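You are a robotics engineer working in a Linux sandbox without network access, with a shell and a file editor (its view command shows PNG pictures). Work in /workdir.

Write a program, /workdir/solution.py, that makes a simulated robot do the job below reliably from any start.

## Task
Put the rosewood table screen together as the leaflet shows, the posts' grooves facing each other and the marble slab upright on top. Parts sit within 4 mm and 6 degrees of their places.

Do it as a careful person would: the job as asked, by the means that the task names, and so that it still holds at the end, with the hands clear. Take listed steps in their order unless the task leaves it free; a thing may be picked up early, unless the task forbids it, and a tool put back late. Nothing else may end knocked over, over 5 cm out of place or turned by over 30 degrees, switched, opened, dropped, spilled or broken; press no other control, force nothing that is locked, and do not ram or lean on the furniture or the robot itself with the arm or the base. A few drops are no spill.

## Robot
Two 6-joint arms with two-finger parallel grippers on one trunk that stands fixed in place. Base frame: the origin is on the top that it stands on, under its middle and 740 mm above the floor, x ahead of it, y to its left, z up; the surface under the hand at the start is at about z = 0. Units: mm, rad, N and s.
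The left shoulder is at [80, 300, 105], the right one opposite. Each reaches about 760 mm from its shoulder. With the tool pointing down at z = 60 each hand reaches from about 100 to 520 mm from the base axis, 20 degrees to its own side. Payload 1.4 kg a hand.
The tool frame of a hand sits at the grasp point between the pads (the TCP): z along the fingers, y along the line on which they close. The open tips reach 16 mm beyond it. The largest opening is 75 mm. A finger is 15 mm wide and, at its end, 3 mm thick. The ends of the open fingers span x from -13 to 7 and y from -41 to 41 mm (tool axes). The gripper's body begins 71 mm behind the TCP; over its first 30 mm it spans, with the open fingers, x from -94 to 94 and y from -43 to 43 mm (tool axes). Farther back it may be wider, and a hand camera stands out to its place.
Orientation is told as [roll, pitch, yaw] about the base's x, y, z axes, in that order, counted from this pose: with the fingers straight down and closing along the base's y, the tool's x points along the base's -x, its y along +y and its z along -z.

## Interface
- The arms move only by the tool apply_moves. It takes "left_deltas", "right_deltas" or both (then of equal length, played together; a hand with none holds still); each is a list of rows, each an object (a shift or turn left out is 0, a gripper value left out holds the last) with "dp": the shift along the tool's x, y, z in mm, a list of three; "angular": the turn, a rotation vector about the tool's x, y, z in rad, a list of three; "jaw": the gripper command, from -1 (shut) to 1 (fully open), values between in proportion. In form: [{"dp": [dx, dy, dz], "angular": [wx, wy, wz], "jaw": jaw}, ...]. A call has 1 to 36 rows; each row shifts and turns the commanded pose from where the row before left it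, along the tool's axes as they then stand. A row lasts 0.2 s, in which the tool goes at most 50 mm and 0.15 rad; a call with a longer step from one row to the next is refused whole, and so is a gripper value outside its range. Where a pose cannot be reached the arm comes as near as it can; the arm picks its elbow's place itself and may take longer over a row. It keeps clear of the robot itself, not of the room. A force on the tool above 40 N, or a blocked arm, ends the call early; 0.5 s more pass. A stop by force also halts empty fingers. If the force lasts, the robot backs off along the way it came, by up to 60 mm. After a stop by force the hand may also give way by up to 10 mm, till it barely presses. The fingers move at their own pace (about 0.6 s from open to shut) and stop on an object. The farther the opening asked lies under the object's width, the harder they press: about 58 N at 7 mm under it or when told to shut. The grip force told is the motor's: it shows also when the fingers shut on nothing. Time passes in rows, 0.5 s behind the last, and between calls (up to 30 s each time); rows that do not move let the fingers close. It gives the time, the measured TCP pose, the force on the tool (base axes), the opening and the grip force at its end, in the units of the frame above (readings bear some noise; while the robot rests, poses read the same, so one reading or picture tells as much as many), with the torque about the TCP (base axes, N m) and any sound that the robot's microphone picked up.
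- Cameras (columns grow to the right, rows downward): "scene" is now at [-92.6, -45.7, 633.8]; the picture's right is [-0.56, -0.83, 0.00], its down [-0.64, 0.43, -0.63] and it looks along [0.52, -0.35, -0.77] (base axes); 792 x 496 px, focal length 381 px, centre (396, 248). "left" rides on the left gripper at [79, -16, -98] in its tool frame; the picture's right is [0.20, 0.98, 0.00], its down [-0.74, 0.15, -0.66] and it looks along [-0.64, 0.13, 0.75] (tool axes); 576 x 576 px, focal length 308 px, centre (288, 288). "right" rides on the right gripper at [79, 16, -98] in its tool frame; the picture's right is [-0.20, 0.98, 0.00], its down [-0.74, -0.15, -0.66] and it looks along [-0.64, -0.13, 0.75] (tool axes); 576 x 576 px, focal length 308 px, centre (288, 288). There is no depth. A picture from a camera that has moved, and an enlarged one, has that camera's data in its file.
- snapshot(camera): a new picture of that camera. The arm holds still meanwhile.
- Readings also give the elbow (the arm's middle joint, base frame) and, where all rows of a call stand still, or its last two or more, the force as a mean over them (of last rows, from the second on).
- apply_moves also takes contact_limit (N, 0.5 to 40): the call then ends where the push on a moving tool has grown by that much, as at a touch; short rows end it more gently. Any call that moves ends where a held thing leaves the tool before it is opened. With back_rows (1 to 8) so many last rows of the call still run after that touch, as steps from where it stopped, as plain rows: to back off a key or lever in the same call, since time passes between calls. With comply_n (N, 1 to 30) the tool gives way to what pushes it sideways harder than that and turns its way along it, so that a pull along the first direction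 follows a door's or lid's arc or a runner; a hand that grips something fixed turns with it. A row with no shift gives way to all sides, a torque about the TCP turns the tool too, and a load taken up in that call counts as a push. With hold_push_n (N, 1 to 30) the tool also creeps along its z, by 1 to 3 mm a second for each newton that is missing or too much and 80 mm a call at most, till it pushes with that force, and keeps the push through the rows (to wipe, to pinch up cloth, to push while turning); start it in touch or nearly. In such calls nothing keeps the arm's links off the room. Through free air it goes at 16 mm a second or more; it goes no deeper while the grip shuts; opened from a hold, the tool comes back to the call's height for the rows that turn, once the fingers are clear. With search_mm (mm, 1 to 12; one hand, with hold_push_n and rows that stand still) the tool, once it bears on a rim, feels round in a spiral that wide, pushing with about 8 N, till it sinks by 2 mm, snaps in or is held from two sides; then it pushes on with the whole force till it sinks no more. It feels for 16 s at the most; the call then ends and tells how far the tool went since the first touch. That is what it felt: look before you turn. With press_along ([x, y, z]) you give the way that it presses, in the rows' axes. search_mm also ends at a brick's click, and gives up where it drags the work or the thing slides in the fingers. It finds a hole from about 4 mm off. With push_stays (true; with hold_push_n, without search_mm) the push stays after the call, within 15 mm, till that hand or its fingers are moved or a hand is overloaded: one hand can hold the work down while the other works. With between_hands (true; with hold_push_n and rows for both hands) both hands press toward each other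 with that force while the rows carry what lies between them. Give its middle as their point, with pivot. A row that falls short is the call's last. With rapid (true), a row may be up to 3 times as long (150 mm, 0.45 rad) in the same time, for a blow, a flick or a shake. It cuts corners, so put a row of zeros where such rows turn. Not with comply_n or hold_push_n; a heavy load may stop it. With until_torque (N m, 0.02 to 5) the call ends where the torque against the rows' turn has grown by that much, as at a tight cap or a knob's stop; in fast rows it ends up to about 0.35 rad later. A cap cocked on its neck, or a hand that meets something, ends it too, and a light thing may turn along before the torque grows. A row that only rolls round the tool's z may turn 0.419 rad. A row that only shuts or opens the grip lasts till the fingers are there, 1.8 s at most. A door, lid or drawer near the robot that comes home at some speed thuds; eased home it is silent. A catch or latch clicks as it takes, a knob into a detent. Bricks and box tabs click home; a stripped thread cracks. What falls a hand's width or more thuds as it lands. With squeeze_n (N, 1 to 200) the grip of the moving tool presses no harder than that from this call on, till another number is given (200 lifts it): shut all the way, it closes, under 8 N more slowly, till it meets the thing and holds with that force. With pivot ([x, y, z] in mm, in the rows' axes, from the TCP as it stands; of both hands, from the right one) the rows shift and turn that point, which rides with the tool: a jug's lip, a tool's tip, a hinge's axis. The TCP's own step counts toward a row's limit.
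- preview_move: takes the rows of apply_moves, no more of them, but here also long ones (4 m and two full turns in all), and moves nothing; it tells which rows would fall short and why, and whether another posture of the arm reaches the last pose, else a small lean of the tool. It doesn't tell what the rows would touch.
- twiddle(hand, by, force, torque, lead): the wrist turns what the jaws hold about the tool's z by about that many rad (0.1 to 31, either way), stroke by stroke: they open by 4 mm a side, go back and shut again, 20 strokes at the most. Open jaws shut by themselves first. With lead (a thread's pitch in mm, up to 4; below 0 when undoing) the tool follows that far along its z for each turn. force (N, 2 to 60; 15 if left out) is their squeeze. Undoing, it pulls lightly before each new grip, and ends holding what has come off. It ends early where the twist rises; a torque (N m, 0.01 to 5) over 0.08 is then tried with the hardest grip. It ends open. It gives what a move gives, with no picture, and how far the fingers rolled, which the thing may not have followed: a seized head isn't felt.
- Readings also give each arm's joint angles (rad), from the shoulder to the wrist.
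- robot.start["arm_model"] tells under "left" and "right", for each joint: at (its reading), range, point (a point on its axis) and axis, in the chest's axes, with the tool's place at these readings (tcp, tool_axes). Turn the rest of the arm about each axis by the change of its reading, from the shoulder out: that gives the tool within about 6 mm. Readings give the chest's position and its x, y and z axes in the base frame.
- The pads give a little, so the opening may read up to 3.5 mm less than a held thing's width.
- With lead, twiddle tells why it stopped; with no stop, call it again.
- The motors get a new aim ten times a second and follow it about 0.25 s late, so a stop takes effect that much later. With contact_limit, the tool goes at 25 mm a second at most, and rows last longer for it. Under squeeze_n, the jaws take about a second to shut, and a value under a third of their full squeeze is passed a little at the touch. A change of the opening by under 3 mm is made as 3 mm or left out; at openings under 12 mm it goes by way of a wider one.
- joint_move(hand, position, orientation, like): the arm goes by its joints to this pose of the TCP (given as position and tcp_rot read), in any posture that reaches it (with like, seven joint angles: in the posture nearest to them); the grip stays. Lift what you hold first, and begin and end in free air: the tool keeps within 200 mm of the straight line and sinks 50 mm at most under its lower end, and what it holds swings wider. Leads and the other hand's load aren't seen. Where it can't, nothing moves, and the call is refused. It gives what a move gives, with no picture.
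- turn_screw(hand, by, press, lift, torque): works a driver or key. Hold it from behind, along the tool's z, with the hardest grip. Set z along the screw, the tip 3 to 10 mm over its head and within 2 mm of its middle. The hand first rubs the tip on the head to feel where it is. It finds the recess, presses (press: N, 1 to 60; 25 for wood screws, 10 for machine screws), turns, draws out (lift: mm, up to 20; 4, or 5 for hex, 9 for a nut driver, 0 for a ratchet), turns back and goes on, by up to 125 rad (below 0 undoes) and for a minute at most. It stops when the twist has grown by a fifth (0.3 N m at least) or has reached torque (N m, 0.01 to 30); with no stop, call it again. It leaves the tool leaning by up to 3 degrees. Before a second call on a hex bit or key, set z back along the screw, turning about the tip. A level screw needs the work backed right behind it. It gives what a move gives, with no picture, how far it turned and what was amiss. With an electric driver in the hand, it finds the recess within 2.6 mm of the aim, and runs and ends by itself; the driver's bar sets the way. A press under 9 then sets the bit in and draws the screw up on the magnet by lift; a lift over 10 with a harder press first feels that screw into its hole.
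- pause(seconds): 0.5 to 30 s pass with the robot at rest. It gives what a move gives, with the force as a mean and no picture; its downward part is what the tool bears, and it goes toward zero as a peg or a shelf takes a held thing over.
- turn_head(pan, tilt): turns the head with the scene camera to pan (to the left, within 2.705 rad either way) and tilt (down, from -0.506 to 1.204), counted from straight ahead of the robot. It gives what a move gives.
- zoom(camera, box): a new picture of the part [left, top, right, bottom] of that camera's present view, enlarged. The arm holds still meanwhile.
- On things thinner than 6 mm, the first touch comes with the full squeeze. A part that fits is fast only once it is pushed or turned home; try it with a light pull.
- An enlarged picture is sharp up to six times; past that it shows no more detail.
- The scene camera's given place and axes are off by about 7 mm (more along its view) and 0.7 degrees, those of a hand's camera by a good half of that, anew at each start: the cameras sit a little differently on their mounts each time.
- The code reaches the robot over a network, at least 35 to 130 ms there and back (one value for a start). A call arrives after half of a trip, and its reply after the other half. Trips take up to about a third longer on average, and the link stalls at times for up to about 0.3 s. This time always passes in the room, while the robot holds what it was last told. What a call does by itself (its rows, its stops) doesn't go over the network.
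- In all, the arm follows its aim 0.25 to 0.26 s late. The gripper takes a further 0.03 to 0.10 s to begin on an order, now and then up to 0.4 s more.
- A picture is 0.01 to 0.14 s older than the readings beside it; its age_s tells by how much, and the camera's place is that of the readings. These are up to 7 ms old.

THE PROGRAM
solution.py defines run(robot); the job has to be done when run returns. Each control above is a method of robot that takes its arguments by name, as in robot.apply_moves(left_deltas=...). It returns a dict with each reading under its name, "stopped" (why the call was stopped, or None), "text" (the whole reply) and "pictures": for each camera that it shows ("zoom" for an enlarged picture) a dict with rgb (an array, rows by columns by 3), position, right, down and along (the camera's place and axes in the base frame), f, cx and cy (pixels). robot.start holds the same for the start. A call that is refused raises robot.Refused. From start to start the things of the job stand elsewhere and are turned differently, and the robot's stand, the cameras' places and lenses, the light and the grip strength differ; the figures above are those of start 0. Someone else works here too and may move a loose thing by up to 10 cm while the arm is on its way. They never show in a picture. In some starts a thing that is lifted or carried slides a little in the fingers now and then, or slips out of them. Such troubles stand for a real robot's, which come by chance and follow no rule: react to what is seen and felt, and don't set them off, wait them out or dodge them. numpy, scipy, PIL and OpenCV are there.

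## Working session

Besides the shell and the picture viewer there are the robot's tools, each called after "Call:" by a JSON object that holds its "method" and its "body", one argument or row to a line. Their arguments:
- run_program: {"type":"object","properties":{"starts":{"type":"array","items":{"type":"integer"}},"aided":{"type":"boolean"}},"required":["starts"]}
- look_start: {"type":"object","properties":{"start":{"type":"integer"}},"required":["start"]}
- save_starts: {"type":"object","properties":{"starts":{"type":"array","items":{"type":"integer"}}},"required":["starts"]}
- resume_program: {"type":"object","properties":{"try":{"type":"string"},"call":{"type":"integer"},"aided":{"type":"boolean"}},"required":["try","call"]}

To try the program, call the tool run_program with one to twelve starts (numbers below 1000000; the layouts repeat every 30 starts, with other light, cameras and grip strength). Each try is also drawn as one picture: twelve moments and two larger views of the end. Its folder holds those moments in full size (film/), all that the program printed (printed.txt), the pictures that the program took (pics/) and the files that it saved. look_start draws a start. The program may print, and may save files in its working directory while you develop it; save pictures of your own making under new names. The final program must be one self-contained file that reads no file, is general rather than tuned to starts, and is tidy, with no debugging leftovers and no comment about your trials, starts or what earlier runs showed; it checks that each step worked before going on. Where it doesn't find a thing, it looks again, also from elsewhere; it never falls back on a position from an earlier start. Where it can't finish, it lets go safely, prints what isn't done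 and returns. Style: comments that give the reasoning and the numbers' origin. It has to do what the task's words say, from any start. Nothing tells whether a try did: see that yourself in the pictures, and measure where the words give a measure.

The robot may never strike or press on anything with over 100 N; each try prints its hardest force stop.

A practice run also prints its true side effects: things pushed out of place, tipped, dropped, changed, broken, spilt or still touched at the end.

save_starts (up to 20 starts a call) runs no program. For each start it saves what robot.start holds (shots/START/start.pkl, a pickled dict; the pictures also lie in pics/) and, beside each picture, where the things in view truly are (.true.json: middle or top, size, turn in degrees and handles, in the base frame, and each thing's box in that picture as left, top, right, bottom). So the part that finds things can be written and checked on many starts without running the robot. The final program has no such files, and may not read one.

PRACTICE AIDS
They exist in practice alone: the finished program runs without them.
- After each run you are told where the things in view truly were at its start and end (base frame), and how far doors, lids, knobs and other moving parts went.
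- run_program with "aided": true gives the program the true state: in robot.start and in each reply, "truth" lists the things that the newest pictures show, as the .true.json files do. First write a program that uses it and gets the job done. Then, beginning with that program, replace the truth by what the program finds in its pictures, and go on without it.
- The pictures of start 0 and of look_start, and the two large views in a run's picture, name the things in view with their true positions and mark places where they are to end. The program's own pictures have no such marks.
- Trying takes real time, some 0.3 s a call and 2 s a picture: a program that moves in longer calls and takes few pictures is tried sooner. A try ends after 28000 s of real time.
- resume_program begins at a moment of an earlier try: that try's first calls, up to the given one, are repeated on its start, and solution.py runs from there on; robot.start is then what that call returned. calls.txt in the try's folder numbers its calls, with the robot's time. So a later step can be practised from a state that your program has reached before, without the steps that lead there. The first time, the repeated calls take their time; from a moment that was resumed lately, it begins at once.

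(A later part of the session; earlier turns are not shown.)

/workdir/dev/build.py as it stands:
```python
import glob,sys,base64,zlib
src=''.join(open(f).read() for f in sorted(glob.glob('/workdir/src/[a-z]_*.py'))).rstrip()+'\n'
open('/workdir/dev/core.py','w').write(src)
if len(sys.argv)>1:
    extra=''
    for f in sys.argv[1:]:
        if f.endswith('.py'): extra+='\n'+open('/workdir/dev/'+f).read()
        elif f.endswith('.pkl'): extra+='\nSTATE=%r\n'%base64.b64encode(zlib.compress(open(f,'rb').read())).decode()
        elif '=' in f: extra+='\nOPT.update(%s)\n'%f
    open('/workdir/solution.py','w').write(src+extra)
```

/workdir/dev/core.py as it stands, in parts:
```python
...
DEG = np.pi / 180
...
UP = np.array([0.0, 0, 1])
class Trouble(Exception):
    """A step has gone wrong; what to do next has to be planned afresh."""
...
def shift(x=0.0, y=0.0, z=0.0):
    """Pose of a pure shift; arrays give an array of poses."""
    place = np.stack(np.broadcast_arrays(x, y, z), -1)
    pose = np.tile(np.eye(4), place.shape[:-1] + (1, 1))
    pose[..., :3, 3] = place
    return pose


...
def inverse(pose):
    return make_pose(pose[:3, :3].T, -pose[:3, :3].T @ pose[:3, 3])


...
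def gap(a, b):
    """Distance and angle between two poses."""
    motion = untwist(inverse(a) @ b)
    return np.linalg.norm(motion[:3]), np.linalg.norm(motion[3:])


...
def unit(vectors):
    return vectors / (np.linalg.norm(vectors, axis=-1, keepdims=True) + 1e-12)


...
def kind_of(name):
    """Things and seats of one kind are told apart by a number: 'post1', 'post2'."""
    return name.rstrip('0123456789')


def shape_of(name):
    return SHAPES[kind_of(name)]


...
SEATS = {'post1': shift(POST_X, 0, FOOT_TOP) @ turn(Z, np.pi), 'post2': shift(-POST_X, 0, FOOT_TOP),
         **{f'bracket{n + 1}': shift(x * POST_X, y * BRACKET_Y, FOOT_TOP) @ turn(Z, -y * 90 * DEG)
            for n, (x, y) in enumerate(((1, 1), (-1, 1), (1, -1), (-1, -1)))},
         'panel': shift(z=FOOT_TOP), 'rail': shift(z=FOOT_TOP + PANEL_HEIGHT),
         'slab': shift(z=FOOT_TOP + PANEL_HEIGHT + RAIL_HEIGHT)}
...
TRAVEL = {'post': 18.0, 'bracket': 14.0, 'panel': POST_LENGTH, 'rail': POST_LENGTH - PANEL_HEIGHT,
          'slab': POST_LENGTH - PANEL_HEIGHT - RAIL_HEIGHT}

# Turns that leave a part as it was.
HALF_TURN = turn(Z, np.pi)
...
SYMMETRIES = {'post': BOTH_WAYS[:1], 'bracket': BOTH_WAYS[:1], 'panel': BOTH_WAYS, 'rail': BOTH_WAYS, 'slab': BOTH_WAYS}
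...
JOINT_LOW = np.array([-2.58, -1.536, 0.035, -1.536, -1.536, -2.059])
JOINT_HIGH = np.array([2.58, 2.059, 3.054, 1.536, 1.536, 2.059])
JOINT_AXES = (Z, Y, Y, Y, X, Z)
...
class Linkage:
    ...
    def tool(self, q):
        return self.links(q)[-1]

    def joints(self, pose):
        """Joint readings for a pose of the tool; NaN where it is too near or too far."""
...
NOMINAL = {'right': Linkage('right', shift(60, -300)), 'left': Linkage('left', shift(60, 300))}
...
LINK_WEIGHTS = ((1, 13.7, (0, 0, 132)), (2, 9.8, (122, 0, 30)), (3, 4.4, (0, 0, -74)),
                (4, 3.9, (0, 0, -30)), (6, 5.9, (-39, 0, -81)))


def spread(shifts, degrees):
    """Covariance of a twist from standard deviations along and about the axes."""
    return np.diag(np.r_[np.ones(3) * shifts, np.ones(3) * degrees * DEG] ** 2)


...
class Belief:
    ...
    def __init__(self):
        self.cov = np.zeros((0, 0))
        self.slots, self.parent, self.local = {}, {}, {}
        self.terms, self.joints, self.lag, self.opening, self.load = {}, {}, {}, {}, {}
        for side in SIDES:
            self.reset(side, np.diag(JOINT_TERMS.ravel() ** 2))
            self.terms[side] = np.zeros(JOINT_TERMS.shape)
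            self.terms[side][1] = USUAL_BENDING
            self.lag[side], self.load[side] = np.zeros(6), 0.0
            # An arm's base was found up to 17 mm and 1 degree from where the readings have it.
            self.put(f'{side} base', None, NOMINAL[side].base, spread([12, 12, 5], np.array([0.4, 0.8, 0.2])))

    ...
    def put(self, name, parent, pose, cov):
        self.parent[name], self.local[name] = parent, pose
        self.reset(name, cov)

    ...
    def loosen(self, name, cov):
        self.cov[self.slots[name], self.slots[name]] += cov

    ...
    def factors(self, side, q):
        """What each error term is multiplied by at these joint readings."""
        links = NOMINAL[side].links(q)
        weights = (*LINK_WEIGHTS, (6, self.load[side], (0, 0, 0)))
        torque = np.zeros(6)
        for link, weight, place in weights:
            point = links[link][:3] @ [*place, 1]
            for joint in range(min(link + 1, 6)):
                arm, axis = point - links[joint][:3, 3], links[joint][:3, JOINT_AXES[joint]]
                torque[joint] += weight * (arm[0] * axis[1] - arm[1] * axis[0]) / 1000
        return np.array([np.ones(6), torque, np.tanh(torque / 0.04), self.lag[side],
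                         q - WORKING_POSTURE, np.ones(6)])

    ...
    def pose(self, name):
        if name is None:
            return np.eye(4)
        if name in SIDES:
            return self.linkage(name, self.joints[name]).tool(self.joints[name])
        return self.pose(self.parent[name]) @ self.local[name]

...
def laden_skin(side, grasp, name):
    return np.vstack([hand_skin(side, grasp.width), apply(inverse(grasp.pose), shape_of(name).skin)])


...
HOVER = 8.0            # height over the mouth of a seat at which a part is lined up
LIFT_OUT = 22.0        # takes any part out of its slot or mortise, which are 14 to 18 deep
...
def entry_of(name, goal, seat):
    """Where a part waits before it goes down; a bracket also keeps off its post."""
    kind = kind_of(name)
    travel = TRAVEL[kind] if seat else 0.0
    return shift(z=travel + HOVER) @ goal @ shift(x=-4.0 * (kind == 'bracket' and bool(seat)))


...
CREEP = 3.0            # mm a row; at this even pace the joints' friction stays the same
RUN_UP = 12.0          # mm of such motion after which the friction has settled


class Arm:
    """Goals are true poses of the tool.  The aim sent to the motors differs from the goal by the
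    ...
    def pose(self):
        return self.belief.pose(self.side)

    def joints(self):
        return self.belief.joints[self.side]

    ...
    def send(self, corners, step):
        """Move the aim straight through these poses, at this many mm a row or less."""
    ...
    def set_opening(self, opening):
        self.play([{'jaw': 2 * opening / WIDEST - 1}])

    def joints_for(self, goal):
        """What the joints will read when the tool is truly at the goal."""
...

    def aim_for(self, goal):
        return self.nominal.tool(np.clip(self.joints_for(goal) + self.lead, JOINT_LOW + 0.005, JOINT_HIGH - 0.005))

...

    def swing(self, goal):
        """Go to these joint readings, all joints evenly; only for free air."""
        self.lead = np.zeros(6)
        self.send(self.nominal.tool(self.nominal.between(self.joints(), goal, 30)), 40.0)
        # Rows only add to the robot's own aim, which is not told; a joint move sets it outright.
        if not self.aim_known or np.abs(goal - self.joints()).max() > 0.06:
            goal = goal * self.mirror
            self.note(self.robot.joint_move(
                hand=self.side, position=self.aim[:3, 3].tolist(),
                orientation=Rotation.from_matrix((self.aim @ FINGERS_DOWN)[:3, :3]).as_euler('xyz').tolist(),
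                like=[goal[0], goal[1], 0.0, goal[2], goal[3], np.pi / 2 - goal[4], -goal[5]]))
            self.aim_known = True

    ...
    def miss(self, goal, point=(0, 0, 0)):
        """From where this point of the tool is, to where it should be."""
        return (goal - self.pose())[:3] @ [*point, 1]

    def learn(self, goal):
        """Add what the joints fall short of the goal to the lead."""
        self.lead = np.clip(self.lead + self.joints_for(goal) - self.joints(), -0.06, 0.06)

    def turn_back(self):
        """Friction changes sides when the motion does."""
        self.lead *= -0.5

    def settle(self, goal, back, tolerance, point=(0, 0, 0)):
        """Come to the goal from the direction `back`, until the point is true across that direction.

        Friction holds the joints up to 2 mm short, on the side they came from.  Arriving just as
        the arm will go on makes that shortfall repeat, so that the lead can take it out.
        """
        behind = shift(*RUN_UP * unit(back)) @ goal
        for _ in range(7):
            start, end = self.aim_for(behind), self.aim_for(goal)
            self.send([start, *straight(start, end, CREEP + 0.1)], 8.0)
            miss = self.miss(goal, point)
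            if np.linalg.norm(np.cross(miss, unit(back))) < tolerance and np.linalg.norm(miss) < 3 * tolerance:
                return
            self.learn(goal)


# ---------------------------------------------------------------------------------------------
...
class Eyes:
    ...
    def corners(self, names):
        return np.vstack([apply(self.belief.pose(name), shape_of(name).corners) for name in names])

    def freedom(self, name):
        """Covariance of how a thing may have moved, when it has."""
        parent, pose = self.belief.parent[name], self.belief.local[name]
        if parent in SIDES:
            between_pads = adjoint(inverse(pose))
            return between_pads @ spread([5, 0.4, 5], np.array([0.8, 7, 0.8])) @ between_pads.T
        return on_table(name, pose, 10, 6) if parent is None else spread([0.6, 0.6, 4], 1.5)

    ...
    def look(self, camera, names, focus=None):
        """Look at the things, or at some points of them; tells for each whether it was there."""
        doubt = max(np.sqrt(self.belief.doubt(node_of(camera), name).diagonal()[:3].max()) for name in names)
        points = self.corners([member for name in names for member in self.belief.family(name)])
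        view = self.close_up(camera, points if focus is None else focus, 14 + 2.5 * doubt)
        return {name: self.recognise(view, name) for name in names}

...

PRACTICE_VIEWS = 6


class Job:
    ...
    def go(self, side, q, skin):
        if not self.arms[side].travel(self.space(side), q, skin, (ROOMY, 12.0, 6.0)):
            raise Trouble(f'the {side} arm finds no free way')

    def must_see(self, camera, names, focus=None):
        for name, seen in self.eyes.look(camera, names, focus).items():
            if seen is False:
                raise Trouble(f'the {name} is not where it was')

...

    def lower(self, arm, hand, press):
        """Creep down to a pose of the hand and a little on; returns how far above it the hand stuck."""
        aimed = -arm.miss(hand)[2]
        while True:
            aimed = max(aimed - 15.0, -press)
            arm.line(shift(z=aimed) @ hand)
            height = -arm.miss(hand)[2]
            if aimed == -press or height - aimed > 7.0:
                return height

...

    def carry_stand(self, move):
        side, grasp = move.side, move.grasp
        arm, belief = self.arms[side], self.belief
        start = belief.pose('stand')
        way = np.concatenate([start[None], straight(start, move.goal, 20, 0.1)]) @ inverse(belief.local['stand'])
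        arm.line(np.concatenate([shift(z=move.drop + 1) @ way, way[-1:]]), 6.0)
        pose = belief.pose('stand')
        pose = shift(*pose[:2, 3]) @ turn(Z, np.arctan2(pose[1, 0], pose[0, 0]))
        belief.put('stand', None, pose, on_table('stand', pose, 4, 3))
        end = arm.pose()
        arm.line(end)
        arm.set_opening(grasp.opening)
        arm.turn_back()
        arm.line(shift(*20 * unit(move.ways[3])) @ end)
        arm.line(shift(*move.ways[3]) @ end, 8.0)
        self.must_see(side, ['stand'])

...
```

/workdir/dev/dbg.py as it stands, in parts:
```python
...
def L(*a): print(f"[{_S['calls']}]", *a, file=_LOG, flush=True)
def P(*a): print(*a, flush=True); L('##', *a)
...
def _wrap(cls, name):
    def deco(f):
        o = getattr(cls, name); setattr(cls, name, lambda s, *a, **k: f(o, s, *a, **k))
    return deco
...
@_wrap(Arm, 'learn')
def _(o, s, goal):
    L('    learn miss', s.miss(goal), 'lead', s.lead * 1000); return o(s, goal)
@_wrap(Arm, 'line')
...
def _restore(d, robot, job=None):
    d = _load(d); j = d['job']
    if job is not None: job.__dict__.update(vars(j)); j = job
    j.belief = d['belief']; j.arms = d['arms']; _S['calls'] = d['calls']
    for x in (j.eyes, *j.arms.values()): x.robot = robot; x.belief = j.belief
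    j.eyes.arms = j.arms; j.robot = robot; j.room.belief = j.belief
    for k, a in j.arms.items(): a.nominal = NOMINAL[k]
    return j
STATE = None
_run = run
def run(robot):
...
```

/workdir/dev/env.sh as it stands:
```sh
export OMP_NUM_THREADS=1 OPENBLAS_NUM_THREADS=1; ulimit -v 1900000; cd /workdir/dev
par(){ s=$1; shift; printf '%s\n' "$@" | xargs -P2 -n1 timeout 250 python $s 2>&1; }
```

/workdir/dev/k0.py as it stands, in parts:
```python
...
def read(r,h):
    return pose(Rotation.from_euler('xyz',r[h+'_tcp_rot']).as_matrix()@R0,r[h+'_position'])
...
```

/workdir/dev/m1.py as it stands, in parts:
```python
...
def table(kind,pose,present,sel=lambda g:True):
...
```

```bash
. /workdir/dev/env.sh; cat > ed.py <<'EOF'
def path(f): return f if '/' in f else '/workdir/src/' + f + ('' if f.endswith('.py') else '.py')
def sub(f, *pairs):
    p = path(f); s = open(p).read()
    for a, b in zip(pairs[::2], pairs[1::2]):
        if s.count(a) != 1: print('!!! NOT APPLIED', f, s.count(a), a[:90]); continue
        s = s.replace(a, b)
    open(p, 'w').write(s)
def between(f, start, end, new):
    p = path(f); s = open(p).read(); a = s.index(start); b = s.index(end, a) if end else len(s)
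    open(p, 'w').write(s[:a] + new + s[b:])
EOF
python - <<'EOF'
from ed import *
sub('h_arm', '''RUN_UP = 12.0          # mm of such motion after which the friction has settled
''', '''RUN_UP = 12.0          # mm of such motion after which the friction has settled
# N mm per rad, from pressing on the table.  The wrist is little more than a hinge.
STIFFNESS = np.array([80e3, 80e3, 80e3, 8e3, 8e3, 8e3])
''')
between('h_arm', '    def aim_for', '    def swing', '''    def bracing(self, q, newtons, point):
        """The lead with which this point of the tool pushes straight up, without moving."""
        links = self.nominal.links(q)
        point = links[-1][:3] @ [*point, 1]
        return newtons / STIFFNESS * [np.cross(link[:3, axis], point - link[:3, 3])[2]
                                      for link, axis in zip(links, JOINT_AXES)]

    def aim_for(self, goal, push=0.0, point=(0, 0, 0)):
        q = self.joints_for(goal)
        q = q + self.lead + self.bracing(q, *self.belief.load[self.side]) - self.bracing(q, push, point)
        return self.nominal.tool(np.clip(q, JOINT_LOW + 0.005, JOINT_HIGH - 0.005))

    def line(self, goals, step=CREEP, push=0.0, point=(0, 0, 0)):
        """Go straight to one goal or through several, at this many mm a row, pushing a point down."""
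        self.send([self.aim_for(goal, push, point) for goal in np.reshape(goals, (-1, 4, 4))], step)

''')
sub('h_arm', '''        self.send(self.nominal.tool(self.nominal.between(self.joints(), goal, 30)), 40.0)
        # Rows only add to the robot's own aim, which is not told; a joint move sets it outright.
        if not self.aim_known or np.abs(goal - self.joints()).max() > 0.06:
            goal = goal * self.mirror
''', '''        way = [q + self.bracing(q, *self.belief.load[self.side]) for q in self.nominal.between(self.joints(), goal, 30)]
        way = np.clip(way, JOINT_LOW + 0.005, JOINT_HIGH - 0.005)
        self.send(self.nominal.tool(way), 40.0)
        # Rows only add to the robot's own aim, which is not told; a joint move sets it outright.
        if not self.aim_known or np.abs(goal - self.joints()).max() > 0.1:
            goal = way[-1] * self.mirror
''', '''    def learn(self, goal):
        """Add what the joints fall short of the goal to the lead."""
        self.lead = np.clip(self.lead + self.joints_for(goal) - self.joints(), -0.06, 0.06)
''', '''    def learn(self, goal, share=1.0):
        """Add a share of what the joints fall short of the goal to the lead."""
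        self.lead = np.clip(self.lead + share * (self.joints_for(goal) - self.joints()), -0.06, 0.06)
''', '''        the arm will go on makes that shortfall repeat, so that the lead can take it out.
        """
        behind = shift(*RUN_UP * unit(back)) @ goal
        for _ in range(7):
''', '''        the arm will go on makes that shortfall repeat, so that the lead can take it out.  Every
        move also scatters by up to 1 mm, so later rounds count for less.
        """
        behind = shift(*RUN_UP * unit(back)) @ goal
        for share in (1.0, 0.7, 0.5, 0.5):
''', '''            miss = self.miss(goal, point)
            if np.linalg.norm(np.cross(miss, unit(back))) < tolerance and np.linalg.norm(miss) < 3 * tolerance:
                return
            self.learn(goal)
''', '''            miss = self.miss(goal, point)
            close = np.linalg.norm(np.cross(miss, unit(back))) < tolerance and np.linalg.norm(miss) < 2 * tolerance
            self.learn(goal, 0.5 if close else share)
            if close:
                return
''')
sub('d_belief', 'self.lag[side], self.load[side] = np.zeros(6), 0.0', 'self.lag[side], self.load[side] = np.zeros(6), NO_LOAD',
 "(6, self.load[side], (0, 0, 0)))", "(6, *self.load[side]))",
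 "(4, 3.9, (0, 0, -30)), (6, 5.9, (-39, 0, -81)))\n", "(4, 3.9, (0, 0, -30)), (6, 5.9, (-39, 0, -81)))\nNO_LOAD = (0.0, (0, 0, 0))    # weight of a held thing, and its place in the tool frame\n")
sub('b_parts', '# Turns that leave', '''# In N, from how far the arm sags under them.
WEIGHTS = {'stand': 2.5, 'post': 0.4, 'bracket': 0.1, 'panel': 0.4, 'rail': 0.4, 'slab': 3.0}

# Turns that leave''')
between('j_job', '    def lower(self', '    def carry_stand', '''    def rub(self, arm, hand, point, radius):
        """Rub a part that has stopped short round its place, with a light push straight down."""
        here = shift(z=-arm.miss(hand, point)[2]) @ hand
        angles = np.linspace(0, 3 * np.pi, 19)
        radii = radius * np.minimum(1, np.minimum(angles, angles[::-1]) / 1.5)
        arm.line(shift(radii * np.cos(angles), radii * np.sin(angles)) @ here, CREEP, PUSH, point)

    def lower(self, arm, hand, point, mouth):
        """Creep down to a pose of the hand; returns how far above it the point is left.

        `mouth` is the height at which the part enters its seat.
        """
        radii = [3.0, 3.0, 4.5, 4.5, 6.0, 6.0]
        height = -arm.miss(hand, point)[2]
        while height > 0.8:
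            aimed = mouth - 5.0 if height > mouth - 1.5 > 4.0 else max(height - 15.0, -2.5)
            arm.line(shift(z=aimed) @ hand)
            height = -arm.miss(hand, point)[2]
            if aimed < 0 and height < 2.0:
                break
            while height - aimed > 3.0 and height > 2.0:
                if not radii:
                    return height
                self.rub(arm, hand, point, radii.pop(0))
                height = -arm.miss(hand, point)[2]
        return height

    def place(self, move):
        name, side, grasp = move[:3]
        arm, belief = self.arms[side], self.belief
        kind = kind_of(name)

        def goal():
            return belief.pose('stand' if move.seat else None) @ move.goal

        def hand(pose):
            return pose @ inverse(belief.local[name])

        def entry():
            return hand(entry_of(name, goal(), move.seat))

        def tip():
            return belief.local[name][:3] @ [0, 0, shape_of(name).corners[:, 2].min(), 1]

        lifted = shift(z=LIFT_OUT) @ arm.pose()
        belief.load[side] = WEIGHTS[kind], belief.local[name][:3] @ [*shape_of(name).centre, 1]
        arm.turn_back()
        arm.line(lifted)
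        arm.line(shift(*move.ways[1]) @ lifted, 8.0)
        self.must_see(side, [name])
        skin = laden_skin(side, grasp, name)
        self.go(side, arm.joints_for(shift(*move.ways[2]) @ entry()), skin)
        names = [name, 'stand'] if move.seat else [name]
        self.must_see(side, names)
        arm.line(shift(z=6) @ entry(), 8.0)
        mouth = TRAVEL[kind] if move.seat else 0.0
        for round_ in range(2 if move.seat else 1):
            self.must_see(side, names)
            if round_ == 1:
                self.eyes.look('scene', names)
            arm.settle(hand(shift(z=mouth + HOVER) @ goal()), UP, 1.0 if move.seat else 2.0, tip())
        if move.seat:
            self.must_see(side, names)
        end = hand(shift(z=move.drop) @ goal())
        height = self.lower(arm, end, tip(), mouth - move.drop)
        if height > 3.0:
            raise Trouble(f'the {name} sticks {height:.0f} mm above its place')
        belief.load[side] = NO_LOAD
        arm.line(shift(z=height) @ end)
        belief.put(name, 'stand' if move.seat else None, move.goal, spread(0.2, 0.2))
        belief.loosen(name, 0.25 * self.eyes.freedom(name))
        arm.set_opening(grasp.opening)
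        arm.turn_back()
        arm.line(shift(*20 * unit(move.ways[3])) @ end)
        arm.line(shift(*move.ways[3]) @ end, 8.0)
        self.must_see(side, names[::-1])
        if move.seat:
            self.standing[move.seat] = name
            errors = np.array([gap(belief.local[name], SEATS[move.seat] @ symmetry) for symmetry in SYMMETRIES[kind]])
            if ((errors[:, 0] < 2.5) & (errors[:, 1] < 4 * DEG)).any():
                self.filled.add(move.seat)

''')
sub('j_job', 'PRACTICE_VIEWS = 6\n', "PRACTICE_VIEWS = 6\nPUSH = 2.5             # N; enough to overcome the joints' friction and slide down a chamfer\n")
sub('./dbg.py', """def _(o, s, goal):
    L('    learn miss', s.miss(goal), 'lead', s.lead * 1000); return o(s, goal)""", """def _(o, s, goal, *a):
    L('    learn miss', s.miss(goal), 'lead', s.lead * 1000); return o(s, goal, *a)
@_wrap(Job, 'rub')
def _(o, s, arm, hand, point, radius):
    m = arm.miss(hand, point); r = o(s, arm, hand, point, radius); P('   rub', radius, m, '->', arm.miss(hand, point)); return r""",
"    for k, a in j.arms.items(): a.nominal = NOMINAL[k]\n", "    for k, a in j.arms.items():\n        a.nominal = NOMINAL[k]\n        if np.isscalar(j.belief.load[k]): j.belief.load[k] = NO_LOAD\n")
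EOF
python build.py dbg.py maxsteps=30 ../runs/015_start20/state_295.pkl
```

```text
(no output)
```

Call:
{"method": "resume_program", "body": {
  "try": "015_start20",
  "call": 295
}}

```text
start 20: the program ran to its end; ended at 818 s after 215 calls; force stops 0; side effects: none; picture: runs/018_start20/film.png
truly, at the start (base frame, mm): screen stand middle [357.0, -204.0, 14.0], turned 91.0 degrees; grooved post middle [162.0, -416.0, 9.0], turned 76.0 degrees; grooved post middle [250.0, -424.0, 9.0], turned 67.0 degrees; carved bracket middle [310.0, 91.0, 46.0], turned 169.0 degrees; carved bracket middle [302.0, 52.0, 46.0], turned 169.0 degrees; carved bracket middle [295.0, 12.0, 46.0], turned 169.0 degrees; carved bracket middle [287.0, -27.0, 46.0], turned 169.0 degrees; carved panel middle [345.0, 23.0, 25.0], turned -101.0 degrees; cross rail middle [414.0, -426.0, 8.0], turned -99.0 degrees; marble slab middle [391.0, 14.0, 89.0], turned -101.0 degrees; small block middle [378.0, 275.0, 11.0], turned 10.0 degrees; large cap block middle [413.0, 360.0, 18.0], turned -82.0 degrees; small block middle [388.0, 210.0, 11.0], turned -76.0 degrees; small block middle [306.0, 307.0, 11.0], turned -87.0 degrees; small block middle [306.0, 239.0, 11.0], turned -99.0 degrees; small block middle [306.0, 375.0, 11.0], turned -6.0 degrees
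truly, at the end (base frame, mm): screen stand middle [324.0, -201.0, 14.0], turned -140.0 degrees; grooved post middle [263.0, -252.0, 82.0], turned 40.0 degrees; grooved post middle [383.0, -151.0, 82.0], turned -140.0 degrees; carved bracket middle [365.0, -129.0, 53.0], turned 130.0 degrees; carved bracket middle [245.0, -229.0, 53.0], turned 130.0 degrees; carved panel middle [323.0, -201.0, 47.0], turned -140.0 degrees; cross rail middle [322.0, -202.0, 74.0], turned 40.0 degrees; marble slab middle [324.0, -201.0, 164.0], turned -140.0 degrees; small block middle [306.0, 307.0, 11.0], turned -87.0 degrees; small block middle [238.0, 307.0, 11.0], turned 5.0 degrees; small block middle [306.0, 239.0, 11.0], turned -99.0 degrees; small block middle [306.0, 375.0, 11.0], turned -6.0 degrees; small block middle [238.0, 239.0, 11.0], turned -102.0 degrees; leaflet middle [573.0, -216.0, 133.0], turned -90.0 degrees; small block middle [238.0, 375.0, 11.0], turned -83.0 degrees; small block middle [378.0, 275.0, 11.0], turned 10.0 degrees
c295 315s plan(1s) bracket3:l -> bracket2 tilt 55 drop 0
   rub 3.0 [ -0.9  -0.1 -12.1] -> [ 0.  -4.8 -1. ]
c327 392s plan(24s) stand:l -> ([321.0, -200.0], 34) tilt 44 drop 0
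c345 432s plan(7s) stand:l -> ([320.0, -200.0], 40) tilt 52 drop 0
c361 450s plan(0s) bracket4:l -> bracket1 tilt 55 drop 0
   rub 3.0 [ -0.9   1.4 -12.9] -> [ 4.2 -5.6 -0.1]
c392 493s plan(0s) panel:r -> panel tilt 22 drop 8
   rub 3.0 [ -1.2  -0.5 -18.6] -> [  0.6   0.5 -14.9]
c434 553s plan(0s) rail:r -> rail tilt 22 drop 0
c471 602s plan(0s) slab:r -> slab tilt 58 drop 0
end calls 510 pics 51 real 654s sim 818s
```

View /workdir/runs/018_start20/film.png

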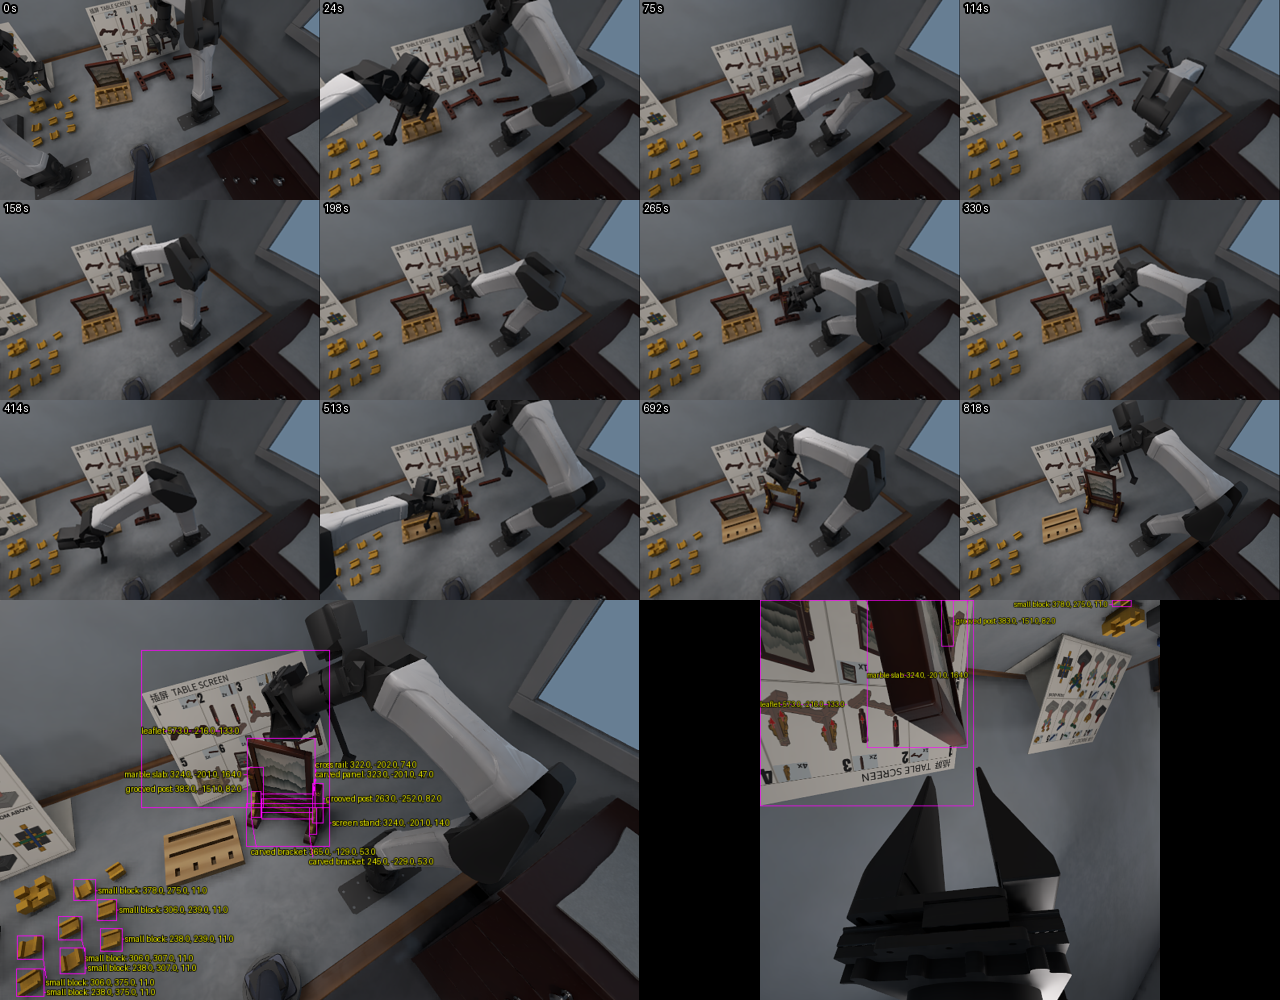

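```bash
cd /workdir; grep -v -E "swing|  at |ways" runs/018_start20/log.txt | awk -F'[][]' '$2>=392' | cut -c1-150 | sed 's/ lead.*//' | head -170
```

```text
[392]   fit 36 c392 l stand True 0.47/0.48 sh0.60 f 443 [-0.3  1.  -0.5  0.1  0.   0.5]
[392]   fit 37 c392 l bracket4 True 0.73/0.74 sh0.77 f 443 [-0.2 -0.1  0.  -0.2 -1.3 -0.7]
[392] ## c392 493s plan(0s) panel:r -> panel tilt 22 drop 8
[395]    jaw 20 -> 20.1
[398]   fit 38 c398 r holder True 0.61/0.64 sh0.55 f 409 [-0.6 -1.2 -0.9 -0.1  0.1 -0.4]
[398]   fit 39 c398 r panel True 0.59/0.59 sh0.70 f 409 [-0.4  0.1 -0.1  0.   0.4 -0.1]
[399]    line to [337.    1.5  66.3] miss [ 0.4  2.4 -4.5] F [ 0.6 -0.5  1.2] w 20.1
[400]   fit 40 c400 r holder True 0.65/0.65 sh0.51 f 308 [-0.8  0.1 -0.3  0.   0.1  0.2]
[400]   fit 41 c400 r panel True 0.57/0.61 sh0.49 f 308 [-0.1 -0.1  0.1 -0.1 -0.1  0. ]
[401]     learn miss [-0.4  2.5 -4.2]
[402]     learn miss [-0.3  0.9  0.3]
[402]    settled [-0.3  0.9  0.3] rot [-0.1  0.   0. ] F [0.6 0.1 0.8]
[403]    line to [337.    1.3  44.3] miss [-0.1  0.1  0.9] F [-0.6 -2.6  0. ] w 20.1
[404]    jaw 0.0 -> 6.9
[405]    line to [335.6   1.5  65.1] miss [1.5 3.8 6.8] F [ 1.2  1.5 -1.6] w 6.9
[406]    line to [323.2  19.6  98.5] miss [0.1 5.3 5.5] F [-0.9 -1.5 -1.7] w 6.9
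[407]   fit 42 c407 r panel True 0.58/0.61 sh0.39 f 528 [ 1.3 -0.2  1.7 -0.3 -2.   0.1]
[410]   fit 43 c410 r panel True 0.67/0.74 sh0.40 f 475 [ 0.3  0.4 -0.4  0.   0.   0.4]
[410]   fit 44 c410 r stand True 0.52/0.52 sh0.45 f 475 [-0.9  0.1 -0.2  0.2 -0.  -0.2]
[411]    line to [ 304.4 -217.4  203.9] miss [0.7 2.8 2.5] F [1.4 1.  1.4] w 6.9
[412]   fit 45 c412 r panel True 0.75/0.75 sh0.40 f 476 [-0.1  0.1  0.3 -0.1 -0.1  0.1]
[412]   fit 46 c412 r stand True 0.51/0.50 sh0.45 f 476 [ 0.3 -0.4  0.1 -0.  -0.1  0. ]
[413]     learn miss [-0.3  2.9  1.8]
[414]     learn miss [0.4 0.4 0.3]
[414]    settled [0.3 0.3 0.2] rot [ 0.   0.2 -0.2] F [1.7 0.9 2.3]
[415]   fit 47 c415 r panel True 0.74/0.74 sh0.40 f 476 [-0.1  0.1  0.3 -0.1 -0.1  0.1]
[415]   fit 48 c415 r stand True 0.48/0.48 sh0.43 f 476 [ 0.2  0.3 -0.   0.  -0.   0.1]
[416]   fit 49 c416 s panel True 0.58/0.60 sh0.74 f 1322 [ 0.2 -0.5 -2.   0.2  1.  -0.1]
[416]   fit 50 c416 s stand True 0.51/0.52 sh0.75 f 1322 [ 1.   0.9 -0.1  0.  -0.   0. ]
[417]     learn miss [0.4 0.1 0.8]
[417]    settled [ 0.4 -0.1  0.7] rot [ 0.2  0.2 -0.2] F [1.4 0.6 1.8]
[418]   fit 51 c418 r panel True 0.69/0.72 sh0.38 f 485 [ 0.2  0.   0.1 -0.  -0.   0. ]
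[418]   fit 52 c418 r stand True 0.47/0.47 sh0.42 f 485 [-0.3  0.4 -0.1  0.  -0.   0.2]
[419]    line to [ 303.5 -216.6  185.8] miss [-0.2 -0.1 -0.4] F [2.1 0.3 1.8] w 6.9
[420]    line to [ 303.5 -216.6  171.3] miss [-0.4 -0.6 -0.4] F [2.6 0.3 2. ] w 6.9
[421]    line to [ 303.5 -216.6  156.7] miss [-0.8  0.2 -1.3] F [1.9 1.2 0.7] w 6.9
[422]    line to [ 303.5 -216.6  143.1] miss [-0.4 -0.1 -0.8] F [ 1.4 -0.7  0.2] w 6.9
[423]    line to [ 303.5 -216.6  129. ] miss [-0.9 -0.2 -0.9] F [ 0.3 -0.1  0.7] w 6.9
[424]    line to [ 303.5 -216.6  114.9] miss [-0.8 -0.5 -1.6] F [1.8 0.  1.3] w 6.9
[425]    line to [ 303.5 -216.6  101.6] miss [-0.4 -0.2 -1.9] F [ 0.7 -0.3  0.1] w 6.9
[426]    line to [ 303.5 -216.6   88.7] miss [-0.8 -0.3 -3.5] F [1.9 0.3 0.7] w 6.9
[427]    line to [ 303.5 -216.6   92.5] miss [0.5 0.5 3.7] F [1.7 1.2 1.5] w 6.9
[427] ##    rub 3.0 [ -1.2  -0.5 -18.6] -> [  0.6   0.5 -14.9]
[428]    line to [ 303.5 -216.6   73.7] miss [-0.5 -0.8 -2.5] F [-1.3 -0.8 -0.6] w 6.9
[429]    line to [ 303.5 -216.6   71.3] miss [-1.6 -0.8 -4.1] F [-0.5  0.2  0.5] w 6.9
[430]    line to [ 303.5 -216.6   75.8] miss [-0.8 -0.7  0.2] F [0.3 0.4 0.4] w 6.9
[431]    jaw 20 -> 20.1
[432]    line to [ 303.5 -216.6   93.8] miss [3.2 3.1 7.4] F [ 1.7  1.1 -0.8] w 20.1
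[433]    line to [ 303.5 -216.6  129.8] miss [1.5 2.5 7.3] F [-0.6 -1.1 -1.4] w 20.1
[434]   fit 53 c434 r stand True 0.41/0.40 sh0.39 f 420 [-0.3 -1.5  0.4 -0.2 -0.1 -0.2]
[434]   fit 54 c434 r panel True 0.46/0.38 sh0.27 f 420 [-0.   0.1 -1.  -0.1  0.1 -0. ]
[434] ## c434 553s plan(0s) rail:r -> rail tilt 22 drop 0
[435]    jaw 34 -> 33.9
[437]   fit 55 c437 r rail True 0.68/0.75 sh1.00 f 588 [ 0.7 -0.1 -0.9 -0.1  0.1 -0.4]
[438]    line to [ 413.2 -419.8   43.3] miss [-1.5 -0.1 -3.4] F [0.1 0.2 2.3] w 33.9
[439]   fit 56 c439 r rail True 0.71/0.71 sh1.00 f 567 [-0.1 -0.1 -0.1 -0.  -0.  -0. ]
[440]     learn miss [-1.9  0.3 -2.5]
[441]     learn miss [-0.1  0.9 -1. ]
[441]    settled [-0.1  0.9 -1. ] rot [ 0.1 -0.  -0.3] F [0.6 0.4 1. ]
[442]    line to [ 413.2 -419.8   21.3] miss [ 0.2  0.2 -0.7] F [0.4 0.2 1.2] w 33.9
[443]    jaw 0.0 -> 16.8
[444]    line to [ 413.  -419.8   43.5] miss [0.2 0.7 7.5] F [-0.6 -0.1 -0.5] w 16.8
[445]    line to [ 413.  -419.8   51.5] miss [-0.3  1.2  6.1] F [-1.5 -0.1 -1.9] w 16.8
[446]   fit 57 c446 r rail True 0.72/0.72 sh0.63 f 524 [-1.2 -0.1 -0.3 -0.1  0.1  0.4]
[449]   fit 58 c449 r rail True 0.75/0.81 sh0.62 f 503 [ 0.2 -0.  -0.1 -0.  -0.1  0. ]
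[449]   fit 59 c449 r stand True 0.44/0.44 sh0.42 f 503 [ 0.1  1.3  0.3  0.2 -0.  -0.2]
[450]    line to [ 314.4 -207.7  188.3] miss [-1.1  3.8  1.7] F [2.5 1.2 1.1] w 16.8
[451]   fit 60 c451 r rail True 0.75/0.78 sh0.63 f 507 [ 0.1 -0.  -0.1 -0.  -0.   0. ]
[451]   fit 61 c451 r stand True 0.44/0.44 sh0.38 f 507 [-0.1 -0.1  0.   0.   0.  -0. ]
[452]     learn miss [-1.2  3.6  0.9]
[453]     learn miss [ 0.7 -0.8  1.1]
[454]     learn miss [-0.1 -0.5 -0.8]
[454]    settled [-0.1 -0.5 -0.9] rot [-0.   0.1  0.1] F [1.8 0.9 0.6]
[455]   fit 62 c455 r rail True 0.72/0.79 sh0.62 f 507 [ 0.4  0.  -0.3  0.1 -0.2 -0. ]
[455]   fit 63 c455 r stand True 0.43/0.42 sh0.32 f 507 [ 0.1 -0.4 -0.  -0.   0.  -0.1]
[456]   fit 64 c456 s rail True 0.60/0.66 sh0.58 f 1429 [-0.3 -0.4 -0.2 -0.3  0.6 -0.6]
[456]   fit 65 c456 s stand True 0.56/0.57 sh0.67 f 1429 [ 0.6  0.5 -0.1  0.  -0.   0.2]
[457]     learn miss [ 0.9 -0.4  0.7]
[458]     learn miss [-0.3 -0.6 -1.1]
[458]    settled [-0.3 -0.6 -1.1] rot [-0.   0.1  0.2] F [1.  0.3 1.1]
[459]   fit 66 c459 r rail True 0.75/0.81 sh0.62 f 507 [ 0.8  0.1 -0.3  0.  -0.8  0.7]
[459]   fit 67 c459 r stand True 0.44/0.43 sh0.32 f 507 [-0.7 -1.  -0.1  0.   0.  -0.2]
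[460]    line to [ 314.6 -208.2  169.7] miss [ 0.1 -0.2 -0.9] F [0.6 0.2 1.3] w 16.8
[461]    line to [ 314.6 -208.2  155.7] miss [-0.1 -0.1  1.2] F [1.7 0.5 1.8] w 16.8
[462]    line to [ 314.6 -208.2  139.5] miss [-0.2 -0.3  0.7] F [2.  0.6 1.5] w 16.8
[463]    line to [ 314.6 -208.2  123.9] miss [-0.3 -0.2  0.5] F [1.1 1.1 1.9] w 16.8
[464]    line to [ 314.6 -208.2  108.5] miss [-0.1 -0.1 -0.1] F [3.1 0.8 1.1] w 16.8
[465]    line to [ 314.6 -208.2   93.7] miss [-0.7 -0.3 -2.1] F [1.3 0.7 0.5] w 16.8
[466]    line to [ 314.6 -208.2   85.6] miss [-0.7 -0.7 -3.2] F [-0.5  0.8  1.6] w 16.8
[467]    line to [ 314.6 -208.2   88.9] miss [ 0.9 -0.2  0.7] F [-1.6 -0.6 -1.1] w 16.8
[468]    jaw 34 -> 33.9
[469]    line to [ 314.6 -208.2  108.1] miss [2.2 2.4 4.7] F [-0.4 -0.3 -1. ] w 33.9
[470]    line to [ 314.6 -208.2  128.1] miss [2.  2.9 5.6] F [-1.   0.8 -1.4] w 33.9
[471]   fit 68 c471 r stand True 0.31/0.29 sh0.36 f 410 [-0.  -0.9  0.6 -0.1 -0.   0.1]
[471]   fit 69 c471 r rail True 0.59/0.45 sh0.45 f 410 [-0.   0.6 -1.9 -0.   0.  -0.1]
[471] ## c471 602s plan(0s) slab:r -> slab tilt 58 drop 0
[472]    jaw 30 -> 30.0
[476]   fit 70 c476 r holder True 0.53/0.65 sh0.15 f 308 [-1.2 -1.6 -0.1 -0.  -0.  -0.6]
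[476]   fit 71 c476 r slab True 0.67/0.68 sh0.28 f 308 [-0.  -0.3  0.  -0.2  0.  -0. ]
[477]    line to [385.3   8.1 181.9] miss [-0.3  3.2  3.4] F [ 1.7 -0.1  0. ] w 30.0
[478]   fit 72 c478 r holder True 0.73/0.82 sh0.20 f 308 [ 1.1  2.5 -0.1 -0.  -0.1  0.6]
[478]   fit 73 c478 r slab True 0.82/0.80 sh0.35 f 308 [ 0.1 -0.2 -0.  -0.1  0.   0. ]
[479]     learn miss [ 0.2  3.7 -3.3]
[480]     learn miss [ 2.1 -1.1 -1. ]
[481]     learn miss [ 0.3 -1.1 -1. ]
[482]     learn miss [-0.2 -0.9 -1.1]
[482]    settled [-0.2 -0.9 -1.1] rot [-0.   0.   0.1] F [-0.3  0.2  0.3]
[483]    line to [386.7  10.7 159.9] miss [ 0.7 -1.1 -0.3] F [-0.3 -1.2  0.8] w 30.0
[484]    jaw 0.0 -> 13.8
[485]    line to [386.7  11.  182.3] miss [0.5 1.5 7.2] F [-0.6  0.6 -4.4] w 13.8
[486]    line to [386.7  11.  198.3] miss [0.3 0.9 5.4] F [-3.1 -0.8 -6.7] w 13.8
[487]   fit 74 c487 r slab True 0.86/0.88 sh0.39 f 308 [-0.4 -0.7  0.2 -0.2 -0.1 -0.1]
[490]   fit 75 c490 r slab True 0.83/0.86 sh0.39 f 384 [ 0.4 -0.   0.2  0.  -0.2 -0. ]
[491]    line to [ 318.7 -205.2  321. ] miss [0.5 0.5 0.5] F [ 1.6 -1.4 -1.2] w 13.8
[492]   fit 76 c492 r slab True 0.84/0.86 sh0.39 f 389 [ 0.4 -0.1  0.1  0.  -0.1 -0. ]
[493]     learn miss [ 0.5  0.9 -0. ]
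[493]    settled [-0.5 -0.5 -0. ] rot [0.4 0.6 0.1] F [ 1.5 -0.2  0. ]
[494]   fit 77 c494 r slab True 0.84/0.87 sh0.39 f 392 [ 0.3 -0.   0.1 -0.  -0.1 -0. ]
[495]   fit 78 c495 s slab True 0.68/0.71 sh0.79 f 868 [ 0.1 -0.6 -0.5 -0.2 -0.2  0.1]
[495]   fit 79 c495 s stand True 0.51/0.52 sh0.59 f 868 [ 0.5  0.7 -0.1  0.  -0.   0. ]
[496]     learn miss [-0.9  1.8 -0.2]
[497]     learn miss [ 0.9 -0.1  0.8]
[498]     learn miss [ 0.4 -0.2 -0.3]
[498]    settled [ 0.5 -0.5 -0.3] rot [ 0.1  0.1 -0. ] F [ 2.  -1.5 -0.7]
[499]   fit 80 c499 r slab True 0.84/0.86 sh0.39 f 404 [ 0.  -0.   0.1  0.   0.  -0. ]
[500]    line to [ 318.9 -204.1  301.9] miss [ 0.2 -0.1  0.4] F [ 0.4 -1.8 -1.5] w 13.8
[501]    line to [ 318.9 -204.1  286.5] miss [-0.5 -0.2 -0.4] F [ 1.4 -0.5  0.3] w 13.8
[502]    line to [ 318.9 -204.1  271.9] miss [-0.1 -0.2 -0.7] F [ 1.  -1.1 -1.4] w 13.8
[503]    line to [ 318.9 -204.1  257.6] miss [-0.1  0.1 -0.7] F [ 1.   0.  -0.6] w 13.8
[504]    line to [ 318.9 -204.1  243.3] miss [-1.2 -0.2 -0.1] F [ 1.5 -1.1 -0.8] w 13.8
[505]    line to [ 318.9 -204.1  233.8] miss [-0.2  0.5 -2.6] F [ 0.7 -0.7  0.3] w 13.8
[506]    line to [ 318.9 -204.1  236.4] miss [ 0.2  1.1 -0.1] F [-1.9  0.8 -0.1] w 13.8
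[507]    jaw 30 -> 29.7
[508]    line to [ 318.9 -204.1  256.3] miss [1.8 3.6 4.7] F [-1.5  2.8 -2.5] w 29.7
[509]    line to [ 318.9 -204.1  284.3] miss [0.8 3.9 3.9] F [-0.2  0.5 -1.5] w 29.7
[510]   fit 81 c510 r stand None 0.44/0.51 sh0.05 f 308 [-1.4 -0.2 -0.4  0.   0.  -0.6]
[510]   fit 82 c510 r slab True 0.59/0.64 sh0.28 f 308 [-0.   0.1 -0.6  0.2 -0.1 -0.4]
[510] ## end calls 510 pics 51 real 654s sim 818s
```

```bash
. /workdir/dev/env.sh; cp -r ../src /workdir/dev/src_bak1; cat t5.py; cat t11.py | head -40; cat lay.py | head -40; cat so.py
```

```text
import time,sys
from core import *
import k0,pickle;from lay import *
def world(s,seed=0):
    r=pickle.load(open(f'/workdir/shots/{s}/start.pkl','rb'));P=poses(s)
    if 'post2' not in P: P['post2']=shift(280,-430,0)@turn(Z,1.5)@RESTS['post'][0]
    if 'leaflet1' not in P:
        c=P['stand'][:2,3];P['leaflet1']=shift({19:385,7:500,16:480,12:450,22:440}.get(s,470),c[1])@turn(Z,-np.pi/2)
    q={h:NOMINAL[h].joints(k0.read(r,h)) for h in SIDES};parked={h:np.r_[q[h][0],PARKED[1:]] for h in SIDES}
    reach=np.vstack([apply(T,b.corners) for h in SIDES for qq in (q[h],parked[h]) for b,T in NOMINAL[h].bodies(qq,75)])
    room=Room(Belief(),parked,reach);room.widen(P)
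    return P,room
def desc(m):
    g=m.grasp.pose;h=m.goal@g;return f"{m.name}:{m.side[0]}"+(f">({m.goal[0,3]:.0f},{m.goal[1,3]:.0f},{np.degrees(np.arctan2(m.goal[1,0],m.goal[0,0])):.0f})" if not m.seat else '')+f"t{np.degrees(np.arccos(min(1,-h[2,2]))):.0f}"+(f"d{m.drop}" if m.drop else '')
def play(s,stop=99):
    P,room=world(s);standing={};filled=set();out=[];t=time.time();n=0
    for it in range(22):
        if len(filled)==9: break
        pl=Planner(room,P,standing,filled,[])
        if it==stop: return pl
        m=pl.next_move(n<4)
        if m is None: out.append(f'STUCK{it}');break
        out.append(desc(m))
        if m.name=='stand': P=pl.moved('stand',m.goal).scene;n+=1
        else:
            P={**P,m.name:m.goal}
            if m.seat:
                standing[m.seat]=m.name;L=inverse(P['stand'])@m.goal
                if min(gap(L,SEATS[m.seat]@y)[1] for y in SYMMETRIES[kind_of(m.name)])<.1: filled.add(m.seat)
    print(s,'%.0fs'%(time.time()-t),len(out),' '.join(out).replace('bracket','b').replace('post','p').replace('stand','S'),flush=True)
    return pl
if __name__=='__main__':
  for s in map(int,sys.argv[1:]): play(s)
from t5 import *
np.set_printoptions(precision=2,suppress=True,linewidth=200)
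s,it=map(int,sys.argv[1].split(':'));pl=play(s,it)
def why(pl,move):
    name, side, grasp = move[:3]
    before, during = pl.space(side), pl.space(side, frozenset([name]));after = pl.room.space(side, bodies_of({**pl.scene, name: move.goal}));laden = laden_skin(side, grasp, name)
    ends = ((before, move.hand, open_skin(side, grasp)),(during, shift(z=LIFT_OUT) @ move.hand, laden),(during, entry_of(name, move.goal, move.seat) @ grasp.pose, laden),(after, shift(z=move.drop) @ move.goal @ grasp.pose, open_skin(side, grasp)))
    out=[]
    for sp,h,sk in ends:
        w=sp.way_out(h,sk);q=sp.arm.joints(h)
        out.append(str(w) if w is not None else 'NONE(sl %.2f hand %s all %s)'%(slack(q),sp.clear(apply(h,sk),2.),sp.fits(q[None],sk,2.)[0]))
    return ' '.join(out)
for seat in pl.next_seats:
    options,worth=pl.options_for(seat,[o for o in pl.standing if o!=seat]);print(s,seat,len(options))
    for name in pl.parts_for(seat):
        print(' picks',name,{k:round(v[0],1) for k,v in pl.picks(name).items()})
        for c,k,g,d in options[:6]:
            G=GRASPS[kind_of(name)][k[1]];h=pl.picks(name).get(k,(0,pl.scene[name]@G.pose))[1]
            print('  ',round(c,1),k,why(pl,Move(name,k[0],G,h,g,seat,d)))
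import json,glob,numpy as np
def layout(s):
    out=[]
    for c in ('scene','right','left'):
        for t in json.load(open(f'/workdir/shots/{s}/pics/000_{c}.true.json'))['things']:
            if not any(o['name']==t['name'] and o['centre']==t['centre'] for o in out): out.append(t)
    return out
if __name__=='__main__':
    for s in range(30):
        L=layout(s);f=lambda n:' '.join('(%d,%d,%d)'%(t['centre'][0],t['centre'][1],t['yaw']) for t in L if t['name']==n)
        print(s,'S',f('screen stand'),'P',f('grooved post'),'R',f('cross rail'),'H',f('carved panel'),'L',f('leaflet'),'C',f('column plinth'))
    print(sorted({t['name'] for s in range(30) for t in layout(s)}))
def poses(s):
    from core import shift,turn,X,Y,Z,DEG,SLOTS
    out={};n=0
    for t in layout(s):
        x,y,z=t['centre'];a=t['yaw']*DEG;k=t['name']
        if k=='screen stand': out['stand']=shift(x,y)@turn(Z,a)
        if k=='grooved post': n+=1;out[f'post{n}']=shift(x,y,9)@turn(Z,a)@turn(Y,-90*DEG)@shift(z=-53.5)
        if k=='cross rail': out['rail']=shift(x,y)@turn(Z,a)
        if k=='carved panel':
            out['holder']=H=shift(x,y)@turn(Z,a+90*DEG)
            for nm,T in SLOTS.items(): out[nm]=H@T
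        if k=='leaflet' and y<200: out['leaflet1']=shift(x,y)@turn(Z,a)@shift(0,-96.5)
    return out
import pickle,sys,glob,cv2
from u import sheet
d=glob.glob(f'/workdir/runs/{int(sys.argv[1]):03d}_*')[0];O=pickle.load(open(d+'/ov.pkl','rb'));idx=[]
for a in sys.argv[2:]:
    idx+=list(range(len(O)))[slice(*[int(x) if x else None for x in a.split(':')])] if ':' in a else [int(a)]
sheet([cv2.imdecode(O[i],1)[...,::-1] for i in idx],'/tmp/a.png',cols=4 if len(idx)>6 else 3)
```

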